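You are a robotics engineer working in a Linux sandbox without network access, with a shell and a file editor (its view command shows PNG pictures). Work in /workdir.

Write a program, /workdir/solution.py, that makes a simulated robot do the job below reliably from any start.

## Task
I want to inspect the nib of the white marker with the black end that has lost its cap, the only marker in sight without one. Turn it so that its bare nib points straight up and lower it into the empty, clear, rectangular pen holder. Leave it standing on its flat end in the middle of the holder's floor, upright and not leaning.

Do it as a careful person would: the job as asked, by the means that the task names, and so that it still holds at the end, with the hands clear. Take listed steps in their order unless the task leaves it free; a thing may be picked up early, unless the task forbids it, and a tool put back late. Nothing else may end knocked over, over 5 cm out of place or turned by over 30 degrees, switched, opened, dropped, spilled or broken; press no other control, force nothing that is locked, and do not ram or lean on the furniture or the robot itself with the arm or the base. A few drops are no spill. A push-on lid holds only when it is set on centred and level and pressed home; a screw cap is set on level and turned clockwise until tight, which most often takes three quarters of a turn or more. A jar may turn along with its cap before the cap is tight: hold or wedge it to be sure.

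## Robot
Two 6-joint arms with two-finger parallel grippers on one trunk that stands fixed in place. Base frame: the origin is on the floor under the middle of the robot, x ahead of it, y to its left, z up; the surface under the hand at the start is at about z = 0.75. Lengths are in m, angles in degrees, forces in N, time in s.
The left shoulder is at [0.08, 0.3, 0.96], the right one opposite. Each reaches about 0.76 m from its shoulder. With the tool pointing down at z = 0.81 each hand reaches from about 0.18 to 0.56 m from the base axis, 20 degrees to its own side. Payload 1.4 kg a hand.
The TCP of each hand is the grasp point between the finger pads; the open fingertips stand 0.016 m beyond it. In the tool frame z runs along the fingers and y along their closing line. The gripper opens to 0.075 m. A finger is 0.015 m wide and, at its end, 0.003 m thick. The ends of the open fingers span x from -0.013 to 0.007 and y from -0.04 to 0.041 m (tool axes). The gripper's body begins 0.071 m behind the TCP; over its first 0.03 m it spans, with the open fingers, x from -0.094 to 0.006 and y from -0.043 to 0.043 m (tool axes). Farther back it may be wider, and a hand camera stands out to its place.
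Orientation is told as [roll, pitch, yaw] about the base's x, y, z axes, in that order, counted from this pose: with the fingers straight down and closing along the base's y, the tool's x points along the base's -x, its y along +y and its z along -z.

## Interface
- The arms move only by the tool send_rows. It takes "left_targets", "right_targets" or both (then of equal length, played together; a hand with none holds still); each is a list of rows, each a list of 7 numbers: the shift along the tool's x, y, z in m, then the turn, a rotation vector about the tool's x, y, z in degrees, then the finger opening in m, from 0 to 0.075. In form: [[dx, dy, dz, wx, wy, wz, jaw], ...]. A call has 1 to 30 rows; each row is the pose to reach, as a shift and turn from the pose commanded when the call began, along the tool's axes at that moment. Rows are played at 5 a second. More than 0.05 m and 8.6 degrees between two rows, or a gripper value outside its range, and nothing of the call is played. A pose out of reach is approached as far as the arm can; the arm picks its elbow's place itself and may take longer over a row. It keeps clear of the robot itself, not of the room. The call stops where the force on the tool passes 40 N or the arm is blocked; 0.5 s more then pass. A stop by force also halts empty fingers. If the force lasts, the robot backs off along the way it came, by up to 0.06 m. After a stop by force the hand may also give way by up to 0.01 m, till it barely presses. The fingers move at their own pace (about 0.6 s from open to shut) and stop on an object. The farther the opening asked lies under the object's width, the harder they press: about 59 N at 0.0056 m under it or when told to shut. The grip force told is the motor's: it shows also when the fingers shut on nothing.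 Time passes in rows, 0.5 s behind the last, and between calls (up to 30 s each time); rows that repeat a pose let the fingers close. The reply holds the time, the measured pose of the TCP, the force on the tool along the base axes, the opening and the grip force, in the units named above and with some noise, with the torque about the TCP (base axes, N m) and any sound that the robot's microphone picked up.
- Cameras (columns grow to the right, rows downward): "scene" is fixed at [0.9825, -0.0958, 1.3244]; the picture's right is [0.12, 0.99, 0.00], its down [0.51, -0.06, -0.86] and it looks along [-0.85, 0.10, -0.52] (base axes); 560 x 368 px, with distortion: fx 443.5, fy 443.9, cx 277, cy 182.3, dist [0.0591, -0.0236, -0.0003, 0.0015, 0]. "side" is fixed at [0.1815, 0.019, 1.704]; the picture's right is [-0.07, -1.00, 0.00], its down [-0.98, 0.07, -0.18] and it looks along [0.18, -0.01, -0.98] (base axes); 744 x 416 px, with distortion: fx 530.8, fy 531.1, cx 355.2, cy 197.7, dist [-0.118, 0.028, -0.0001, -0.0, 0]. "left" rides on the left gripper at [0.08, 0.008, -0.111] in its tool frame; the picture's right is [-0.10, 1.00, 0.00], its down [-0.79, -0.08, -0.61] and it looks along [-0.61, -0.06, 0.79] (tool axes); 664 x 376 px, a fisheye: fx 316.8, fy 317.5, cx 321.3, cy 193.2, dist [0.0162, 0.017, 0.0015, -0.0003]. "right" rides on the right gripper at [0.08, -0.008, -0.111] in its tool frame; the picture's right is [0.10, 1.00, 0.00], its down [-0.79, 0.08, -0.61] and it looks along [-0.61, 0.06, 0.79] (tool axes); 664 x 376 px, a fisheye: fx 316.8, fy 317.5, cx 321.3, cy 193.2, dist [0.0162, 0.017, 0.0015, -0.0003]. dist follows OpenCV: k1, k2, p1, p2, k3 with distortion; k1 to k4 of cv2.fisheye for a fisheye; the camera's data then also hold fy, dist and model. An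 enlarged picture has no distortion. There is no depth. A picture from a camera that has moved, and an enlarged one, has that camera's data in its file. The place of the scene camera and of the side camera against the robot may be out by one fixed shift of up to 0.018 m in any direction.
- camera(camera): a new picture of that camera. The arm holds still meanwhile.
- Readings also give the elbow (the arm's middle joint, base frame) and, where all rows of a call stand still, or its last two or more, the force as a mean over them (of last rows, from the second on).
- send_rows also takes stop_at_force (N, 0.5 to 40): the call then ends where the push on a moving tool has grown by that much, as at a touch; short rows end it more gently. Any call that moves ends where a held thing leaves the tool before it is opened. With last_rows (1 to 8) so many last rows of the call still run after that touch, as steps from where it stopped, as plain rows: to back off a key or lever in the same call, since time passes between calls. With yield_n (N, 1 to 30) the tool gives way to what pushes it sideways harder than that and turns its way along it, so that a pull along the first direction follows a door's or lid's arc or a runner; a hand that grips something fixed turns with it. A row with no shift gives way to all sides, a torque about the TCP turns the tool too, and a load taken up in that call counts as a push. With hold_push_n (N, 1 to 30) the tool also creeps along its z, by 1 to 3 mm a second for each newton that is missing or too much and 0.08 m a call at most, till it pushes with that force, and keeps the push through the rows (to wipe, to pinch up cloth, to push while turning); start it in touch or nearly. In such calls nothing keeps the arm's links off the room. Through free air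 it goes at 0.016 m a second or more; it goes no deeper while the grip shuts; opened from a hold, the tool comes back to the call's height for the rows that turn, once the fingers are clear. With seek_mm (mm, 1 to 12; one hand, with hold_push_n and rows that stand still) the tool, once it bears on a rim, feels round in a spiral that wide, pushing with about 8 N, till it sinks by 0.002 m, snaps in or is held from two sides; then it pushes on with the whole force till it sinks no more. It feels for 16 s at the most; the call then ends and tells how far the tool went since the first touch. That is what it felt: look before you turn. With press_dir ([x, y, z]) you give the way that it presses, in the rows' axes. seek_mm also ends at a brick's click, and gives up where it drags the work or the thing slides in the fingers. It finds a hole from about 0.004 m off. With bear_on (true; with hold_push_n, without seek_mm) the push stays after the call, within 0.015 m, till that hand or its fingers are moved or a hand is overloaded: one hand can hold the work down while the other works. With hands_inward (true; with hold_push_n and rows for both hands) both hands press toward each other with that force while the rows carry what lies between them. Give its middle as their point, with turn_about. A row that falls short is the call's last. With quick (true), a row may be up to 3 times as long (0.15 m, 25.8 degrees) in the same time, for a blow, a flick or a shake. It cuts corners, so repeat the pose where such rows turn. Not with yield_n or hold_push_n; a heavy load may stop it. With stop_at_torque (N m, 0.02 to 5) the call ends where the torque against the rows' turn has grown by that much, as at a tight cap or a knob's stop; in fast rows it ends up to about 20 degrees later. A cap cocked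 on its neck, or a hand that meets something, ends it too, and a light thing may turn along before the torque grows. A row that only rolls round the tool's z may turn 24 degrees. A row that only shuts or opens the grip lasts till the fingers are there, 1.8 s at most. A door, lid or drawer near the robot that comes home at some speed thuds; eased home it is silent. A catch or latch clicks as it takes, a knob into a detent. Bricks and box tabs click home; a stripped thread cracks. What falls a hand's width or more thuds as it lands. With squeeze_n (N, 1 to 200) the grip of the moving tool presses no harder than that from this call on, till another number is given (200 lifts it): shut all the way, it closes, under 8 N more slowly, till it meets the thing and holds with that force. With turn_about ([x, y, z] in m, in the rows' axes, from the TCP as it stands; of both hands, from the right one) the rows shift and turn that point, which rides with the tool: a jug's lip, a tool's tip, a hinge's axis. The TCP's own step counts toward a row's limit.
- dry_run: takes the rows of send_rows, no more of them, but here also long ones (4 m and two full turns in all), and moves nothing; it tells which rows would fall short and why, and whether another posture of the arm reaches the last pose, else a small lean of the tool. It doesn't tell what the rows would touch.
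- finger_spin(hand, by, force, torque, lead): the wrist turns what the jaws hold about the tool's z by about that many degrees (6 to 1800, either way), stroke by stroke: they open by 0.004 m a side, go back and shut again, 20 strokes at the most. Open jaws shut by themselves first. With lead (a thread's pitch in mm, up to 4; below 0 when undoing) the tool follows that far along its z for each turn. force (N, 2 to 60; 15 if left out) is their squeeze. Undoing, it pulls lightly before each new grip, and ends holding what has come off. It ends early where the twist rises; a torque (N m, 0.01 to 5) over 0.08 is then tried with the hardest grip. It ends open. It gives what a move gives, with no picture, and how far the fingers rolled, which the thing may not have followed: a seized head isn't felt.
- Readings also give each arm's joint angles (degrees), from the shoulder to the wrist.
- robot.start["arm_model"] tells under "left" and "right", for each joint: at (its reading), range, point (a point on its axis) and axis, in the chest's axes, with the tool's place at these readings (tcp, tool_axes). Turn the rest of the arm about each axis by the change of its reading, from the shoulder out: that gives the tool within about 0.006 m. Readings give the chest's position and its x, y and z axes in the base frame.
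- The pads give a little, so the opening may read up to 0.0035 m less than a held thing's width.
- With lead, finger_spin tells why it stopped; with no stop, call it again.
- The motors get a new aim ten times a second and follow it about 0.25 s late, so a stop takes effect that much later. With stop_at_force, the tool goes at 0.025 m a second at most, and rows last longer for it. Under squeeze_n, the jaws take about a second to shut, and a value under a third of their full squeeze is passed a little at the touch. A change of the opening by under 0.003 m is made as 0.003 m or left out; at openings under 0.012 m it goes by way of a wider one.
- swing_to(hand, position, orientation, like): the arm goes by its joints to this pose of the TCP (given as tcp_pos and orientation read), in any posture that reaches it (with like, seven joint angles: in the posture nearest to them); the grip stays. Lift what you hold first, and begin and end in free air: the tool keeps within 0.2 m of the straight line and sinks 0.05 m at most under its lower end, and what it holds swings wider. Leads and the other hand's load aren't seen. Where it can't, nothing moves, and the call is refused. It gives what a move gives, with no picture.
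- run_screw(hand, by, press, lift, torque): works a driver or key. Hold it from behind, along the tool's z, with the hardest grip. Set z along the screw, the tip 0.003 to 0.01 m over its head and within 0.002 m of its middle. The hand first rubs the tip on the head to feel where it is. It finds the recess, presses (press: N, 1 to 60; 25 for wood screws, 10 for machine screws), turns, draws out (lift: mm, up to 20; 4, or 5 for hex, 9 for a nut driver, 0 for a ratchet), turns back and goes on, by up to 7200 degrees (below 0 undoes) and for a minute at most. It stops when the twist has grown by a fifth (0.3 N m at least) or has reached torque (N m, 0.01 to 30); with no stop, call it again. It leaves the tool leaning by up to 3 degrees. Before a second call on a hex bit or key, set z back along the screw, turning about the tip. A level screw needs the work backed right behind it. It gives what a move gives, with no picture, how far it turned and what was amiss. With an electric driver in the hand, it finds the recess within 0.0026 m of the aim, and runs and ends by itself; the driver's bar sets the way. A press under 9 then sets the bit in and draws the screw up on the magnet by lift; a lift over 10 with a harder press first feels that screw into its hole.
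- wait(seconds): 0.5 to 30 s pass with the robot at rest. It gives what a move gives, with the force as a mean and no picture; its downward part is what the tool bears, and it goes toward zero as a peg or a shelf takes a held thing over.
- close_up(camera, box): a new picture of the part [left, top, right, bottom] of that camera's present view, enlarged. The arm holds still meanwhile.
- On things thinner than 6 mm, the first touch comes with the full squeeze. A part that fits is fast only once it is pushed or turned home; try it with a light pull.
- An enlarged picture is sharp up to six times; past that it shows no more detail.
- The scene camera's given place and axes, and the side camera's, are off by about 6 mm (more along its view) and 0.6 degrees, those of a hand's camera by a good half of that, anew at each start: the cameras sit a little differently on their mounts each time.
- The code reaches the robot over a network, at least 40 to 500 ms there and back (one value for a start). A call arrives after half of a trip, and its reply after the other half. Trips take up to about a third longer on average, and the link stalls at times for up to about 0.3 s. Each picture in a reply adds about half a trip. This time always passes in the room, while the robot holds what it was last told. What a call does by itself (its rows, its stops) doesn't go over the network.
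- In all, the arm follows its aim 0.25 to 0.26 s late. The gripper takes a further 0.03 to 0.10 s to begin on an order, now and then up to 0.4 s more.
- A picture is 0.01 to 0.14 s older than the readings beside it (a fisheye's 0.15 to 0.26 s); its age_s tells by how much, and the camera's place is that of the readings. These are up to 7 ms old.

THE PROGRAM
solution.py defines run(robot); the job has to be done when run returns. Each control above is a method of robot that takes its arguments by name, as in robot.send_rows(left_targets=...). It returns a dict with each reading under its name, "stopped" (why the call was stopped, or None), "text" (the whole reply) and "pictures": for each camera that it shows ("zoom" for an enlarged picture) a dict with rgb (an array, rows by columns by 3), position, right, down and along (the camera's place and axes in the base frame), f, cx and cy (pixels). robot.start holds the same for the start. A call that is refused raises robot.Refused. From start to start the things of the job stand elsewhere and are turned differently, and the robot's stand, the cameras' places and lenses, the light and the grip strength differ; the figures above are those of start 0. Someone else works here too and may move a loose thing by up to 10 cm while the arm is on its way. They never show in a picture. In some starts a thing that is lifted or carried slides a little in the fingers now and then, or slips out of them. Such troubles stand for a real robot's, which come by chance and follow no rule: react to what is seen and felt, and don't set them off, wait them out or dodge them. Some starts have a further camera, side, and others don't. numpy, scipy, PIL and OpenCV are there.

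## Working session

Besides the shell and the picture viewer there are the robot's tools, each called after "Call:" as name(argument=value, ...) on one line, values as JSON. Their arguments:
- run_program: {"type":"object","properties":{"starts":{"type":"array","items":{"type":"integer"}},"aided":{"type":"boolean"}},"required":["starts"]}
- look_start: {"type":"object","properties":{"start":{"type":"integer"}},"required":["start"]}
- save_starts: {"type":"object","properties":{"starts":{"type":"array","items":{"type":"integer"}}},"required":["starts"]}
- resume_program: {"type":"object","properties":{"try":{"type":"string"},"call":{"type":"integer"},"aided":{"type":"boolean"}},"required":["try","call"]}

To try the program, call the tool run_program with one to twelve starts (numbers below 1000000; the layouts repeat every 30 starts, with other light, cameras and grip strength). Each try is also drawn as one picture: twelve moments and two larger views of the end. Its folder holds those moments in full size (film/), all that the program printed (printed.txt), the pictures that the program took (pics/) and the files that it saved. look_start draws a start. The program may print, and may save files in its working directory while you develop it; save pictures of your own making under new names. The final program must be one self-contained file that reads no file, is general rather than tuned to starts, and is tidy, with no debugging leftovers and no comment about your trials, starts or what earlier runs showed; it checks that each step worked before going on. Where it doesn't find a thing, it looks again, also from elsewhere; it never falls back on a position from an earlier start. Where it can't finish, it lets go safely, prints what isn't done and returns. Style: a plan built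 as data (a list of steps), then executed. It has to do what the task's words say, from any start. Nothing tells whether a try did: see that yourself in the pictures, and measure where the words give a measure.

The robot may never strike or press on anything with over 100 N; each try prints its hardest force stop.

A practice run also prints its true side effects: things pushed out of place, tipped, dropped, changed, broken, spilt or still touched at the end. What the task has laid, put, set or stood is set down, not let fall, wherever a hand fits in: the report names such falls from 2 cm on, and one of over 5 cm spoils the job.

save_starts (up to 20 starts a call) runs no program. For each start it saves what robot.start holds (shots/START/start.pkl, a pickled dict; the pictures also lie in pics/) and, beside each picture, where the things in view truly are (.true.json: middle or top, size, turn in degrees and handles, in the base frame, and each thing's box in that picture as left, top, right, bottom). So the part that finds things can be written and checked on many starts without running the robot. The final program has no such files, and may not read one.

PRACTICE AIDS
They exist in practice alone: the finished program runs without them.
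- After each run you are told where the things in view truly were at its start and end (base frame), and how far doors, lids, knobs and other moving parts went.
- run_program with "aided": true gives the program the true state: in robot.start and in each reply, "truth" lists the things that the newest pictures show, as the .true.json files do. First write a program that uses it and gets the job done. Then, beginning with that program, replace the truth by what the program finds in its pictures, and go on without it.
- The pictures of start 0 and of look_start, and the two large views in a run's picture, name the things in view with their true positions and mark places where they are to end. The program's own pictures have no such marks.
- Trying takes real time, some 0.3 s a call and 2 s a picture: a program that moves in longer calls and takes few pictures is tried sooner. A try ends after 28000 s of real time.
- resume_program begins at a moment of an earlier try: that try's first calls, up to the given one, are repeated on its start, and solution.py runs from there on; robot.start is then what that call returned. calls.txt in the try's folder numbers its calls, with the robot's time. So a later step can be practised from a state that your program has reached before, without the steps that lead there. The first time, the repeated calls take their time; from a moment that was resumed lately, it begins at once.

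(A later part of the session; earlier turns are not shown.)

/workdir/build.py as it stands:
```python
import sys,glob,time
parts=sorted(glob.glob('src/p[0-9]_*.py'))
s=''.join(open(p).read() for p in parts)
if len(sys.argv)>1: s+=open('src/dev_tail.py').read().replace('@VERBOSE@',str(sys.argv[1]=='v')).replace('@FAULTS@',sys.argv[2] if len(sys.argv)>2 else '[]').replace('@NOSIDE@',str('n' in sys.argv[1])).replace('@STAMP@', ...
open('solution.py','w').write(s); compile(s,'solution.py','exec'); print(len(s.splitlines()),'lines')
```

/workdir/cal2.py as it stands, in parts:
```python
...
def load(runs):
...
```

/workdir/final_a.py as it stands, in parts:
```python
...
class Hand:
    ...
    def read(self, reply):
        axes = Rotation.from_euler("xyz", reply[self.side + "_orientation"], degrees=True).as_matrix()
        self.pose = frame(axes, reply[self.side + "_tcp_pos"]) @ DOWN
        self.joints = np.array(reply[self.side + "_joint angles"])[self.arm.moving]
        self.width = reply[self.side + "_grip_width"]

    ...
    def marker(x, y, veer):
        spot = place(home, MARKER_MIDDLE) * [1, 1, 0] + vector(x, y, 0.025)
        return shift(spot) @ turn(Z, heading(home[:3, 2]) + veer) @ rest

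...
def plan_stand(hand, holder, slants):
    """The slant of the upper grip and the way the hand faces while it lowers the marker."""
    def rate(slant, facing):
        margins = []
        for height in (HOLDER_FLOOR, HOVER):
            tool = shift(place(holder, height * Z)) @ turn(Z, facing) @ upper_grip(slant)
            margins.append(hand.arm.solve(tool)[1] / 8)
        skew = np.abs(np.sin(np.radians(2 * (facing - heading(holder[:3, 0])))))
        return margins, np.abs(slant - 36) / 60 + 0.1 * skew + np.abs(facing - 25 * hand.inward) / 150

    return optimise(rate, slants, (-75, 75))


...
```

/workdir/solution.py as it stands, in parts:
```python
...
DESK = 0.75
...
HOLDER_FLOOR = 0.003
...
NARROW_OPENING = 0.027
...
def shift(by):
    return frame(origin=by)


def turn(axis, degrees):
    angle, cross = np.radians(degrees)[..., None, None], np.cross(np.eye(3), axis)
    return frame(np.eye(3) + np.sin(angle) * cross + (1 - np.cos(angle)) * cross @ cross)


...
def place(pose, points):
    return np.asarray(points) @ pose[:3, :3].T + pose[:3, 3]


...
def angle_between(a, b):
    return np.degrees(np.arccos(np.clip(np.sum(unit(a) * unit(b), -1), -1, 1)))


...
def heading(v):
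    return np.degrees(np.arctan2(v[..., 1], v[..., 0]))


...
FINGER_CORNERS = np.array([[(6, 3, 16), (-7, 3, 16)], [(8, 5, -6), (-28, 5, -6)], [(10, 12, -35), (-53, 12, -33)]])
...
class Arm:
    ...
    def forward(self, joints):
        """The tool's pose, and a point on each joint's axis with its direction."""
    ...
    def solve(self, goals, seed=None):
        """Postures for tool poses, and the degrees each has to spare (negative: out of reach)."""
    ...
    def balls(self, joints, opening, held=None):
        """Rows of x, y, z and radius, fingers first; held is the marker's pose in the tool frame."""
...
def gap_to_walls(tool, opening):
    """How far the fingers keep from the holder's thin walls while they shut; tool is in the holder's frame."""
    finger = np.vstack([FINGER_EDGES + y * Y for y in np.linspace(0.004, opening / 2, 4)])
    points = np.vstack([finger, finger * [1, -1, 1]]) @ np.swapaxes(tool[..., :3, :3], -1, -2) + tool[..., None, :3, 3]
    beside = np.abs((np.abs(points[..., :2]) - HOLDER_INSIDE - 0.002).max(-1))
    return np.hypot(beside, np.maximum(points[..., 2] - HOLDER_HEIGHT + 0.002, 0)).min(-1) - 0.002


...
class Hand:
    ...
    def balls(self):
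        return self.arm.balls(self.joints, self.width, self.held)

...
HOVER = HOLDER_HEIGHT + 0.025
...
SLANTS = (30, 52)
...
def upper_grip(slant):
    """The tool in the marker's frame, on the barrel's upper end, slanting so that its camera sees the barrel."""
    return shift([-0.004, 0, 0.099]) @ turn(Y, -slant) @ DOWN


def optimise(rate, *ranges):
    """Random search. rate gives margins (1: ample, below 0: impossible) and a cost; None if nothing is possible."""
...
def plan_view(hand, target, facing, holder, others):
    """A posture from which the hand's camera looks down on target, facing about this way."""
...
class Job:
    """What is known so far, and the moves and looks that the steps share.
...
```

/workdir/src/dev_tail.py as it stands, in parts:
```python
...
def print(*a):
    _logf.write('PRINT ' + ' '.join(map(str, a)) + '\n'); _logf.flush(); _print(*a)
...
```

View /workdir/view/m.png

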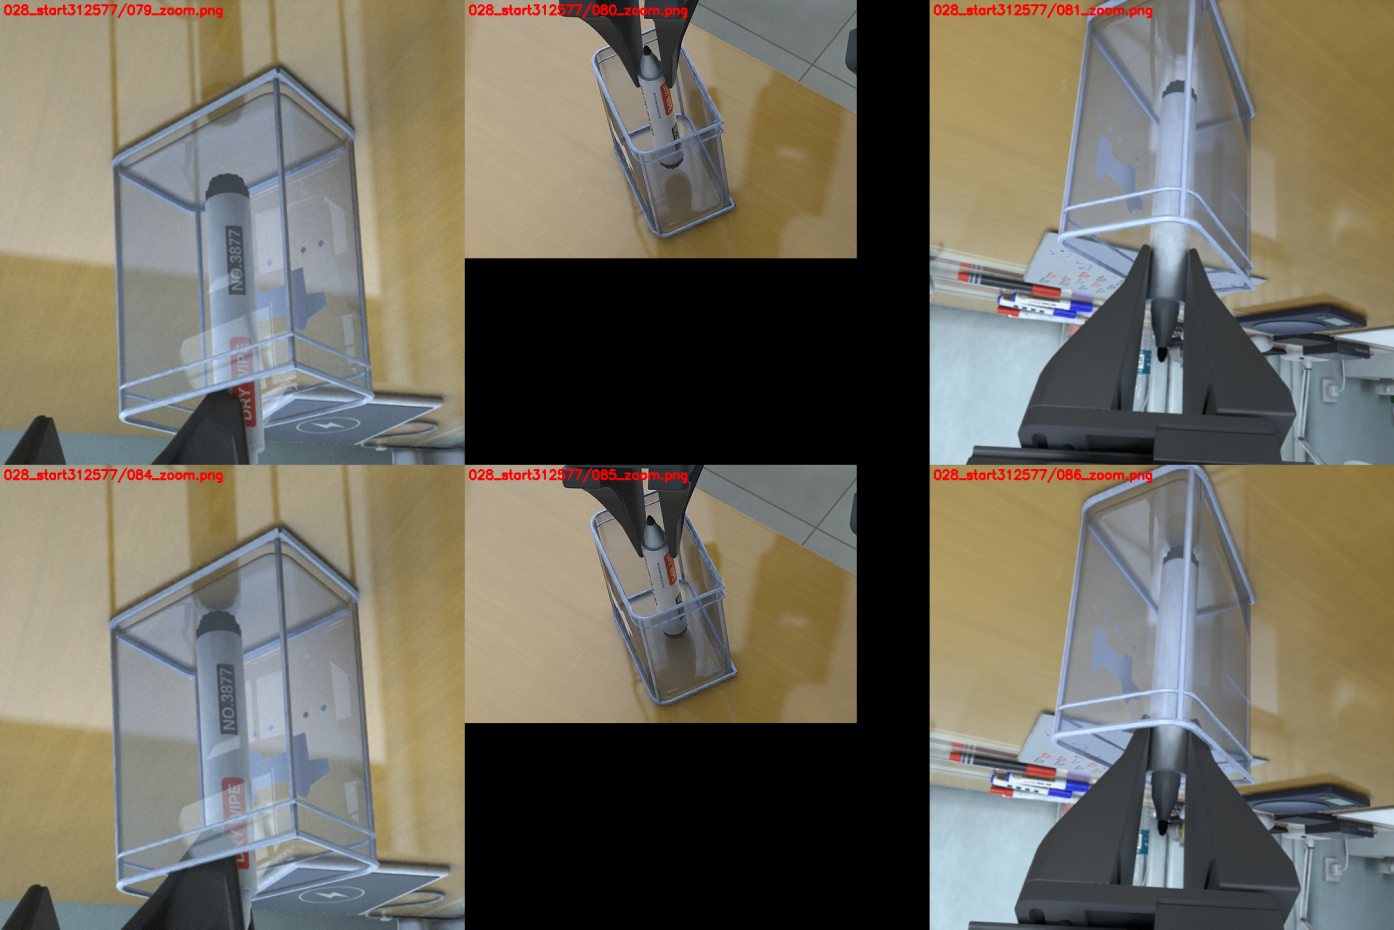

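```bash
cd /workdir && cat > /tmp/gap.py <<'E'
import sys; sys.path.insert(0,'/workdir')
from solution import *
np.set_printoptions(precision=1,suppress=True,linewidth=200)
print('rows: slant; cols: facing relative to the long side 0..90; mm')
for opening in (0.0166, NARROW_OPENING):
  print('opening',opening)
  for slant in (26,30,33,36,40,44,48,52):
    row=[]
    for f in range(0,91,10):
        tool=shift(HOLDER_FLOOR*Z)@turn(Z,f)@upper_grip(slant)
        row.append(1000*gap_to_walls(tool,opening))
    print(slant,np.array(row))
tool=shift(HOLDER_FLOOR*Z)@upper_grip(36)
print(place(tool,FINGER_CORNERS.reshape(-1,3)/1000)*1000)
E
python3 /tmp/gap.py; cat src/dev_tail.py | head -80
```

```text
rows: slant; cols: facing relative to the long side 0..90; mm
opening 0.0166
26 [10.6  8.6  7.1  6.   5.5  5.5  5.9  6.9  8.2 10.1]
30 [10.5  8.5  6.8  5.7  5.1  5.   5.5  6.3  7.6  9.4]
33 [10.4  8.3  6.5  5.4  4.8  4.7  5.   5.8  7.1  8.8]
36 [10.3  8.   6.2  5.   4.3  4.2  4.5  5.3  6.5  8.2]
40 [10.   7.6  5.8  4.5  3.7  3.6  3.9  4.6  5.7  7.4]
44 [9.7 7.1 5.1 3.8 3.2 3.  3.1 3.7 4.9 6.3]
48 [9.4 6.6 4.6 3.1 2.3 2.1 2.3 2.9 3.9 5.4]
52 [9.  6.  3.8 2.4 1.6 1.3 1.5 2.  2.8 4.1]
opening 0.027
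26 [ 5.4  3.6  2.5  1.9  1.9  2.5  3.7  5.3  7.5 10.1]
30 [5.3 3.5 2.2 1.6 1.6 2.2 3.3 4.9 6.8 9.4]
33 [5.3 3.4 2.1 1.4 1.5 1.9 2.9 4.5 6.4 8.8]
36 [5.2 3.3 2.  1.3 1.2 1.6 2.7 3.9 5.9 8.2]
40 [5.1 3.1 1.6 0.9 0.8 1.2 2.  3.3 5.  7.4]
44 [4.8 2.6 1.3 0.6 0.5 0.7 1.3 2.7 4.2 6.3]
48 [ 4.6  2.2  0.7 -0.  -0.2 -0.   0.8  1.8  3.4  5.4]
52 [ 4.2  1.7  0.3 -0.7 -0.9 -0.6  0.3  1.   2.3  4.1]
[[  0.6   3.   85.5]
 [ 11.1   3.   93.2]
 [-14.    5.  102.2]
 [ 15.1   5.  123.3]
 [-32.7  12.  124.4]
 [ 19.5  12.  159.9]]

# ================= development only =================
import time, pickle
np.set_printoptions(precision=1, suppress=True, linewidth=200)
DEV = dict(truth={}, clock=0, n=0, cam=None, log=[], fits=[], last=None)
VERBOSE = @VERBOSE@; SAVE = True; NOSIDE = @NOSIDE@; DRY = False
_logf = open('dev.txt', 'w')
def say(*a, loud=False):
    s = ' '.join(str(x) for x in a)
    _logf.write(f"[{DEV['clock']:.0f} c{DEV['n']}] {s}\n"); _logf.flush()
    if loud or VERBOSE: _print(f"[{DEV['clock']:.0f} c{DEV['n']}]", s)
class Wrap:
    def __init__(s, r):
        s.r = r; s.start = r.start; s.Refused = r.Refused; s.note(r.start)
    def note(s, x):
        for t in x.get('truth') or []: DEV['truth'][t['name']] = dict(t, n=DEV['n'])
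        DEV['clock'] = x.get('clock', DEV['clock'])
    def __getattr__(s, k):
        f = getattr(s.r, k)
        def g(**kw):
            if k == 'send_rows' and DRY:
                y = s.r.dry_run(**{a: b for a, b in kw.items() if a.endswith('targets')}); DEV['n'] += 1
                _logf.write('      DRY ' + ' | '.join(l for l in y['text'].split('\n') if l and not l.startswith(('left_', 'right_', 'clock', 'chest')))[:600] + '\n')
            if k == 'send_rows' and DEV.get('drop') and DEV['drop'](kw):
                DEV['drop'] = None; rows = list(kw.values())[0]; j = RNG.integers(len(rows) // 4, max(len(rows) * 3 // 4, 1)) if len(rows) > 4 else 0
                key = list(kw)[0]; kw = {key: [r for r in rows[:j]] + [rows[j][:6] + [0.028]] * 3 + [rows[j]] * 6}; say('FAULT drop at row', j, 'of', len(rows), loud=True)
                x = f(**kw); DEV['n'] += 1; s.note(x); return dict(x, stopped='injected')
            x = f(**kw); DEV['n'] += 1; s.note(x)
            if k == 'send_rows':
                side = 'left' if 'left_targets' in kw else 'right'
                _logf.write(f"    c{DEV['n']} {side} rows {len(kw[side+'_targets'])} pos {np.array(x[side+'_tcp_pos'])*1000} w {x[side+'_grip_width']*1000:.1f} F {np.array(x[side+'_ft_force'])} q {np.delete(x[side+'_joint angles'], 2)}\n")
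                extra = [l for l in x['text'].split('\n') if l and not l.startswith(('left_', 'right_', 'clock', 'chest', 'left joints allow', 'right joints allow'))]
                if extra: _logf.write('      ' + ' | '.join(extra)[:300] + '\n')
                if x['stopped']: say('STOPPED', x['stopped'], loud=True)
            elif k != 'wait':
                DEV['cam'] = kw.get('camera'); p = list(x['pictures'].values())[0]; DEV['pic'] = p; DEV['im'] = None
            return x
        return g
_fit = fit_widely
def fit_widely(view, model, pose, doubt):
    t0 = time.time(); f = _fit(view, model, pose, doubt)
    kind = 'H' if model is holder_outline else 'M' if model is marker_outline else 'B'
    d = f.pose @ inverse(pose)
    if SAVE:
        cv2.imwrite(f"z{DEV['n']:03d}.png", DEV['pic']['rgb'][..., ::-1])
        DEV['fits'].append(dict(n=DEV['n'], step=DEV.get('step'), cam=DEV['cam'], kind=kind, guess=pose, doubt=doubt, pose=f.pose, sup=support(f), eye=view.eye, truth={k: v for k, v in DEV['truth'].items() if k in ('black dry-wipe marker', 'pen holder')}, pic={k: v for k, v in DEV['pic'].items() if k != 'rgb'}))
        pickle.dump(DEV['fits'], open('fits.pkl', 'wb'))
    _logf.write(f"      fit c{DEV['n']} {DEV['cam']} {kind} sup {support(f):.2f} seen {f.seen.mean():.2f} moved {(f.middle - place(inverse(d), f.middle))*1000} {np.degrees(rotvec(d))} t {time.time()-t0:.1f}" + (f" nib {support(f, low=0.104):.2f} foot {support(f, high=0.01):.2f}" if kind != 'H' else '') + '\n')
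    if DEV['im'] is None: DEV['im'] = np.ascontiguousarray(DEV['pic']['rgb'][..., ::-1])
    for u, s in zip(view.project(place(f.pose, f.outline.points)), f.support):
        if np.all(np.abs(u) < 3000): cv2.circle(DEV['im'], (int(u[0]*16), int(u[1]*16)), 24, (0, 200, 0) if s > .4 else (0, 0, 255), -1, cv2.LINE_AA, 4)
    cv2.imwrite(f"o{DEV['n']:03d}_{DEV['cam']}.jpg", DEV['im'])
    return f
_search = Camera.search
def search(s, thing):
    r = _search(s, thing); say('  search', s.name, thing.name, None if r is None else f"{place(r, 0.055*Z)*1000} z {r[:3,2]*100} yaw {heading(r[:3,0]):.0f}")
    return r
Camera.search = search
_inside = Camera.search_inside
def search_inside(s, holder):
    r = _inside(s, holder); say('  inside', s.name, None if r is None else f"{r[:3,3]*1000} mid {place(r, 0.064*Z)*1000} tilt {angle_between(r[:3,2], Z):.0f}", true_line(), loud=True)
    return r
Camera.search_inside = search_inside
def true_line():
    m, h = DEV['truth'].get('black dry-wipe marker'), DEV['truth'].get('pen holder')
    if not m or not h: return ''
    return f"TRUE mid {place(inverse(shift([*h['centre'][:2], DESK]) @ turn(Z, h['yaw'])), m['centre'])*1000} tilt {m.get('tilt')} hyaw {h['yaw']} (c{m['n']})"
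_sighting = Job.sighting
def sighting(s, camera, slack):
    r = _sighting(s, camera, slack)
    say('   ', camera.name, None if r is None else f"mid {(r[0][:3] + 0.064*np.r_[r[0][3:], 1])*1000} axis {np.degrees(r[0][3:])} sd {np.sqrt(np.diag(r[1]))*[1e3,1e3,1e3,57,57]}")
    return r
Job.sighting = sighting
_sight = Job.sight
def sight(s, slack):
    p = s.relative
    _sight(s, slack); r = s.relative
    say(f"sight foot {r[:3,3]*1000} (pred {p[:3,3]*1000}) mid {place(r, 0.064*Z)*1000} axis {np.degrees(r[:2,2])} (pred {np.degrees(p[:2,2])})", true_line())
Job.sight = sight
_play = Hand.play
```

```bash
cd /workdir && ls shots | tr '\n' ' '; ls shots/0 shots/0/pics; python3 -c "
import json;d=json.load(open('shots/0/pics/000_side.true.json'));print(d if not isinstance(d,list) else d[:2])" | cut -c1-600
cat > /tmp/face.py <<'E'
import sys,json,pickle; sys.path.insert(0,'/workdir')
import solution as S
from solution import *
class R:
    def __init__(s,start): s.start=start
def stand_w(w):
    def plan(hand, holder, slants):
        def rate(slant, facing):
            margins = []
            for height in (HOLDER_FLOOR, HOVER):
                tool = shift(place(holder, height * Z)) @ turn(Z, facing) @ upper_grip(slant)
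                margins.append(hand.arm.solve(tool)[1] / 8)
            skew = np.abs(np.sin(np.radians(2 * (facing - heading(holder[:3, 0])))))
            return margins, np.abs(slant - 36) / 60 + w * skew + np.abs(facing - 25 * hand.inward) / 150
        return optimise(rate, slants, (-75, 75))
    return plan
for n in range(30):
    st=pickle.load(open(f'shots/{n}/start.pkl','rb'))
    T={}
    for c in ('side','scene'):
        d=json.load(open(f'shots/{n}/pics/000_{c}.true.json'))
        for t in (d if isinstance(d,list) else d.get('things',[])): T[t['name']]=t
    h=T['pen holder']; holder=shift([*h['centre'][:2],DESK])@turn(Z,h['yaw'])
    job=Job(R(st)); se,wa=job.setter,job.picker
    line=f"{n:2d} {h['centre'][0]:.2f} {h['centre'][1]:.2f} {h['yaw']:5.0f}"
    for w in (0.1,0.5):
        sl,fa=stand_w(w)(se,holder,SLANTS)
        tool=shift(HOLDER_FLOOR*Z)@turn(Z,fa-h['yaw'])@upper_grip(sl)
        hov=shift(place(holder,HOVER*Z))@turn(Z,fa)@upper_grip(sl)
        path=shift(np.outer([0,HOLDER_FLOOR-HOVER],Z))@hov
        q,sp=se.arm.solve(path); bulk=se.arm.balls(q,NARROW_OPENING).reshape(-1,4)
        j=plan_view(wa,place(holder,0.075*Z),fa-90,holder,bulk)
        if j is None: v='NOVIEW'
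        else:
            eye=(wa.arm.forward(j)[0]@wa.camera.in_tool)[:3,3]; d=place(holder,0.075*Z)-eye
            v=f"apart {fa-heading(d):4.0f} dist {np.linalg.norm(d):.2f} dip {90-angle_between(d,-Z):3.0f}"
        line+=f" | sl {sl:2.0f} fa {fa:3.0f} gap {1000*gap_to_walls(tool,0.0166):4.1f}/{1000*gap_to_walls(tool,0.027):4.1f} sp {sp.min():3.0f} {v}"
    print(line,flush=True)
E
python3 /tmp/face.py
```

```text
0 1 10 11 12 13 14 15 16 17 18 19 2 20 21 22 23 24 25 26 27 28 29 3 4 5 6 7 8 9 shots/0:
pics
start.pkl

shots/0/pics:
000_left.json
000_left.png
000_left.true.json
000_right.json
000_right.png
000_right.true.json
000_scene.json
000_scene.png
000_scene.true.json
000_side.json
000_side.png
000_side.true.json
{'time_s': 0.0, 'things': [{'name': 'black dry-wipe marker', 'centre': [0.457, 0.087, 0.758], 'size': [0.017, 0.017, 0.128], 'yaw': -167.0, 'tilt': 90, 'foot_top_z': [0.75, 0.767], 'box': [295, 117, 317, 183]}, {'name': 'pen holder', 'centre': [0.388, -0.131, 0.801], 'size': [0.084, 0.055, 0.102], 'yaw': -145.0, 'tilt': 0, 'foot_top_z': [0.75, 0.852], 'box': [403, 141, 463, 206]}, {'name': 'scale tare key', 'centre': [0.673, 0.335, 0.766], 'handles': [[0.673, 0.335, 0.768]], 'moves': 'slides', 'axis': [0.0, 0.0, -1.0], 'now': -0.0, 'shut_open': [0.0, 0.002], 'box': [169, 46, 179, 55]}, {'name'
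 0 0.39 -0.13  -145 | sl 36 fa  25 gap  8.0/ 3.3 sp  35 apart   93 dist 0.29 dip  22 | sl 36 fa  35 gap 10.2/ 5.1 sp  35 apart   96 dist 0.29 dip  22
 1 0.51 -0.05   -47 | sl 36 fa  25 gap  5.6/ 4.3 sp  19 apart   93 dist 0.29 dip  22 | sl 36 fa  43 gap  8.1/ 8.1 sp  18 apart   90 dist 0.29 dip  22
 2 0.44 -0.24   -28 | sl 36 fa  25 gap  4.2/ 1.9 sp  39 apart   94 dist 0.29 dip  22 | sl 36 fa  62 gap  8.1/ 8.1 sp  26 apart   95 dist 0.29 dip  22
 3 0.47 -0.20    -3 | sl 36 fa  24 gap  5.2/ 1.4 sp  42 apart   95 dist 0.29 dip  22 | sl 36 fa  -3 gap 10.3/ 5.2 sp  42 apart   89 dist 0.30 dip  22
 4 0.39 -0.09   -96 | sl 36 fa  25 gap  4.4/ 2.6 sp  40 apart   93 dist 0.29 dip  22 | sl 36 fa  -6 gap  8.3/ 8.3 sp  34 apart   91 dist 0.31 dip  22
 5 0.49 -0.14   -25 | sl 36 fa  25 gap  4.2/ 1.6 sp  33 apart   90 dist 0.29 dip  22 | sl 36 fa  64 gap  8.0/ 8.0 sp  23 apart   93 dist 0.30 dip  22
 6 0.47 -0.07   -34 | sl 36 fa  25 gap  4.4/ 2.6 sp  30 apart   93 dist 0.29 dip  22 | sl 36 fa  56 gap  8.1/ 8.1 sp  27 apart   94 dist 0.29 dip  22
 7 0.48 -0.13  -120 | sl 36 fa  25 gap  4.6/ 1.2 sp  36 apart   98 dist 0.28 dip  22 | sl 36 fa  60 gap 10.3/ 5.2 sp  29 apart   95 dist 0.29 dip  22
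 8 0.39 -0.11    44 | sl 36 fa  26 gap  6.5/ 2.2 sp  37 apart   93 dist 0.29 dip  22 | sl 36 fa  45 gap 10.1/ 5.0 sp  38 apart   94 dist 0.29 dip  22
 9 0.51 -0.03   -43 | sl 36 fa  25 gap  5.0/ 3.6 sp  15 apart   95 dist 0.29 dip  22 | sl 36 fa  47 gap  8.2/ 8.2 sp  14 apart   94 dist 0.29 dip  22
10 0.48 -0.17   -29 | sl 36 fa  25 gap  4.2/ 1.9 sp  38 apart   96 dist 0.29 dip  22 | sl 36 fa  61 gap  8.2/ 8.2 sp  28 apart   98 dist 0.29 dip  22
11 0.42 -0.12   142 | sl 36 fa  25 gap  4.7/ 3.1 sp  43 apart   98 dist 0.28 dip  22 | sl 36 fa  52 gap  8.2/ 8.2 sp  41 apart   96 dist 0.29 dip  22
12 0.47 -0.00   142 | sl 36 fa  25 gap  4.7/ 3.1 sp  21 apart   93 dist 0.29 dip  22 | sl 36 fa  52 gap  8.2/ 8.2 sp  20 apart   94 dist 0.29 dip  22
13 0.43 -0.15  -173 | sl 36 fa  25 gap  6.5/ 2.2 sp  43 apart   94 dist 0.29 dip  22 | sl 36 fa   7 gap 10.3/ 5.2 sp  44 apart   92 dist 0.30 dip  22
14 0.52 -0.07    83 | sl 36 fa  25 gap  4.4/ 2.4 sp  19 apart   93 dist 0.29 dip  22 | sl 36 fa  -7 gap  8.1/ 8.1 sp  14 apart   90 dist 0.30 dip  22
15 0.48 -0.10   -90 | sl 36 fa  25 gap  4.8/ 3.2 sp  33 apart   93 dist 0.29 dip  22 | sl 36 fa   0 gap  8.2/ 8.2 sp  29 apart   92 dist 0.29 dip  22
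16 0.49 -0.05   -55 | sl 36 fa  25 gap  6.5/ 5.9 sp  23 apart   95 dist 0.29 dip  22 | sl 36 fa  35 gap  8.1/ 8.1 sp  22 apart   95 dist 0.29 dip  22
17 0.49 -0.04    31 | sl 36 fa  25 gap  8.8/ 4.0 sp  23 apart   95 dist 0.29 dip  22 | sl 36 fa  31 gap 10.3/ 5.2 sp  22 apart   95 dist 0.29 dip  22
18 0.57 -0.02    81 | sl 44 fa  25 gap  3.1/ 1.1 sp   8 apart   93 dist 0.29 dip  22 | sl 52 fa  -8 gap  4.1/ 4.0 sp   8 apart   89 dist 0.30 dip  22
19 0.49 -0.23    22 | sl 36 fa  25 gap  9.6/ 4.6 sp  38 apart   96 dist 0.29 dip  22 | sl 36 fa  22 gap 10.2/ 5.2 sp  38 apart   96 dist 0.29 dip  22
20 0.43 -0.13    89 | sl 36 fa  25 gap  4.8/ 3.2 sp  45 apart   93 dist 0.29 dip  22 | sl 36 fa  -1 gap  8.2/ 8.2 sp  41 apart   89 dist 0.30 dip  22
21 0.49 -0.00    95 | sl 36 fa  25 gap  5.3/ 3.9 sp  16 apart   95 dist 0.29 dip  22 | sl 36 fa   5 gap  8.2/ 8.1 sp  12 apart   91 dist 0.29 dip  22
22 0.39 -0.17   -86 | sl 36 fa  25 gap  5.2/ 3.8 sp  31 apart   93 dist 0.29 dip  22 | sl 36 fa   4 gap  8.1/ 8.1 sp  33 apart   90 dist 0.29 dip  22
23 0.49 -0.06  -168 | sl 36 fa  25 gap  7.4/ 2.9 sp  25 apart   98 dist 0.28 dip  22 | sl 36 fa  12 gap 10.2/ 5.2 sp  24 apart   95 dist 0.29 dip  22
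24 0.48 -0.22    19 | sl 36 fa  25 gap  8.9/ 4.0 sp  42 apart   94 dist 0.29 dip  22 | sl 36 fa  19 gap 10.3/ 5.2 sp  42 apart   91 dist 0.29 dip  22
25 0.51 -0.06   136 | sl 36 fa  26 gap  5.3/ 3.9 sp  20 apart   93 dist 0.29 dip  22 | sl 36 fa  46 gap  8.2/ 8.2 sp  18 apart   94 dist 0.29 dip  22
26 0.46 -0.19    68 | sl 36 fa  25 gap  4.2/ 1.3 sp  45 apart   90 dist 0.29 dip  22 | sl 36 fa  68 gap 10.3/ 5.2 sp  24 apart   96 dist 0.29 dip  22
27 0.47 -0.17   -59 | sl 36 fa  25 gap  7.1/ 6.7 sp  40 apart   94 dist 0.29 dip  22 | sl 36 fa  31 gap  8.2/ 8.2 sp  39 apart   94 dist 0.29 dip  22
28 0.45 -0.10   -86 | sl 36 fa  25 gap  5.2/ 3.8 sp  40 apart   95 dist 0.29 dip  22 | sl 36 fa   4 gap  8.1/ 8.1 sp  37 apart   92 dist 0.29 dip  22
29 0.48 -0.14    85 | sl 36 fa  24 gap  4.5/ 2.8 sp  35 apart   93 dist 0.29 dip  22 | sl 36 fa  -4 gap  8.1/ 8.0 sp  31 apart   93 dist 0.28 dip  22
```

```bash
cd /workdir && python3 - <<'E'
f='src/p5_plan.py'
import glob
for f in glob.glob('src/p*.py'):
    s=open(f).read()
    if '0.1 * skew' in s:
        s=s.replace('0.1 * skew','0.5 * skew')
        old='"""The slant of the upper grip and the way the hand faces while it lowers the marker."""'
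        new='"""The slant of the upper grip, and the way the hand faces: square to a wall, the fingers best clear the rim."""'
        assert old in s
        open(f,'w').write(s.replace(old,new)); print('edited',f)
E
python3 build.py && awk 'length>120' solution.py | wc -l && python3 -c "import solution" && diff final_a.py solution.py; cp solution.py final_b.py
```

```text
edited src/p5_plan.py
1347 lines
0
822c822
<     """The slant of the upper grip and the way the hand faces while it lowers the marker."""
---
>     """The slant of the upper grip, and the way the hand faces: square to a wall, the fingers best clear the rim."""
829c829
<         return margins, np.abs(slant - 36) / 60 + 0.1 * skew + np.abs(facing - 25 * hand.inward) / 150
---
>         return margins, np.abs(slant - 36) / 60 + 0.5 * skew + np.abs(facing - 25 * hand.inward) / 150
```

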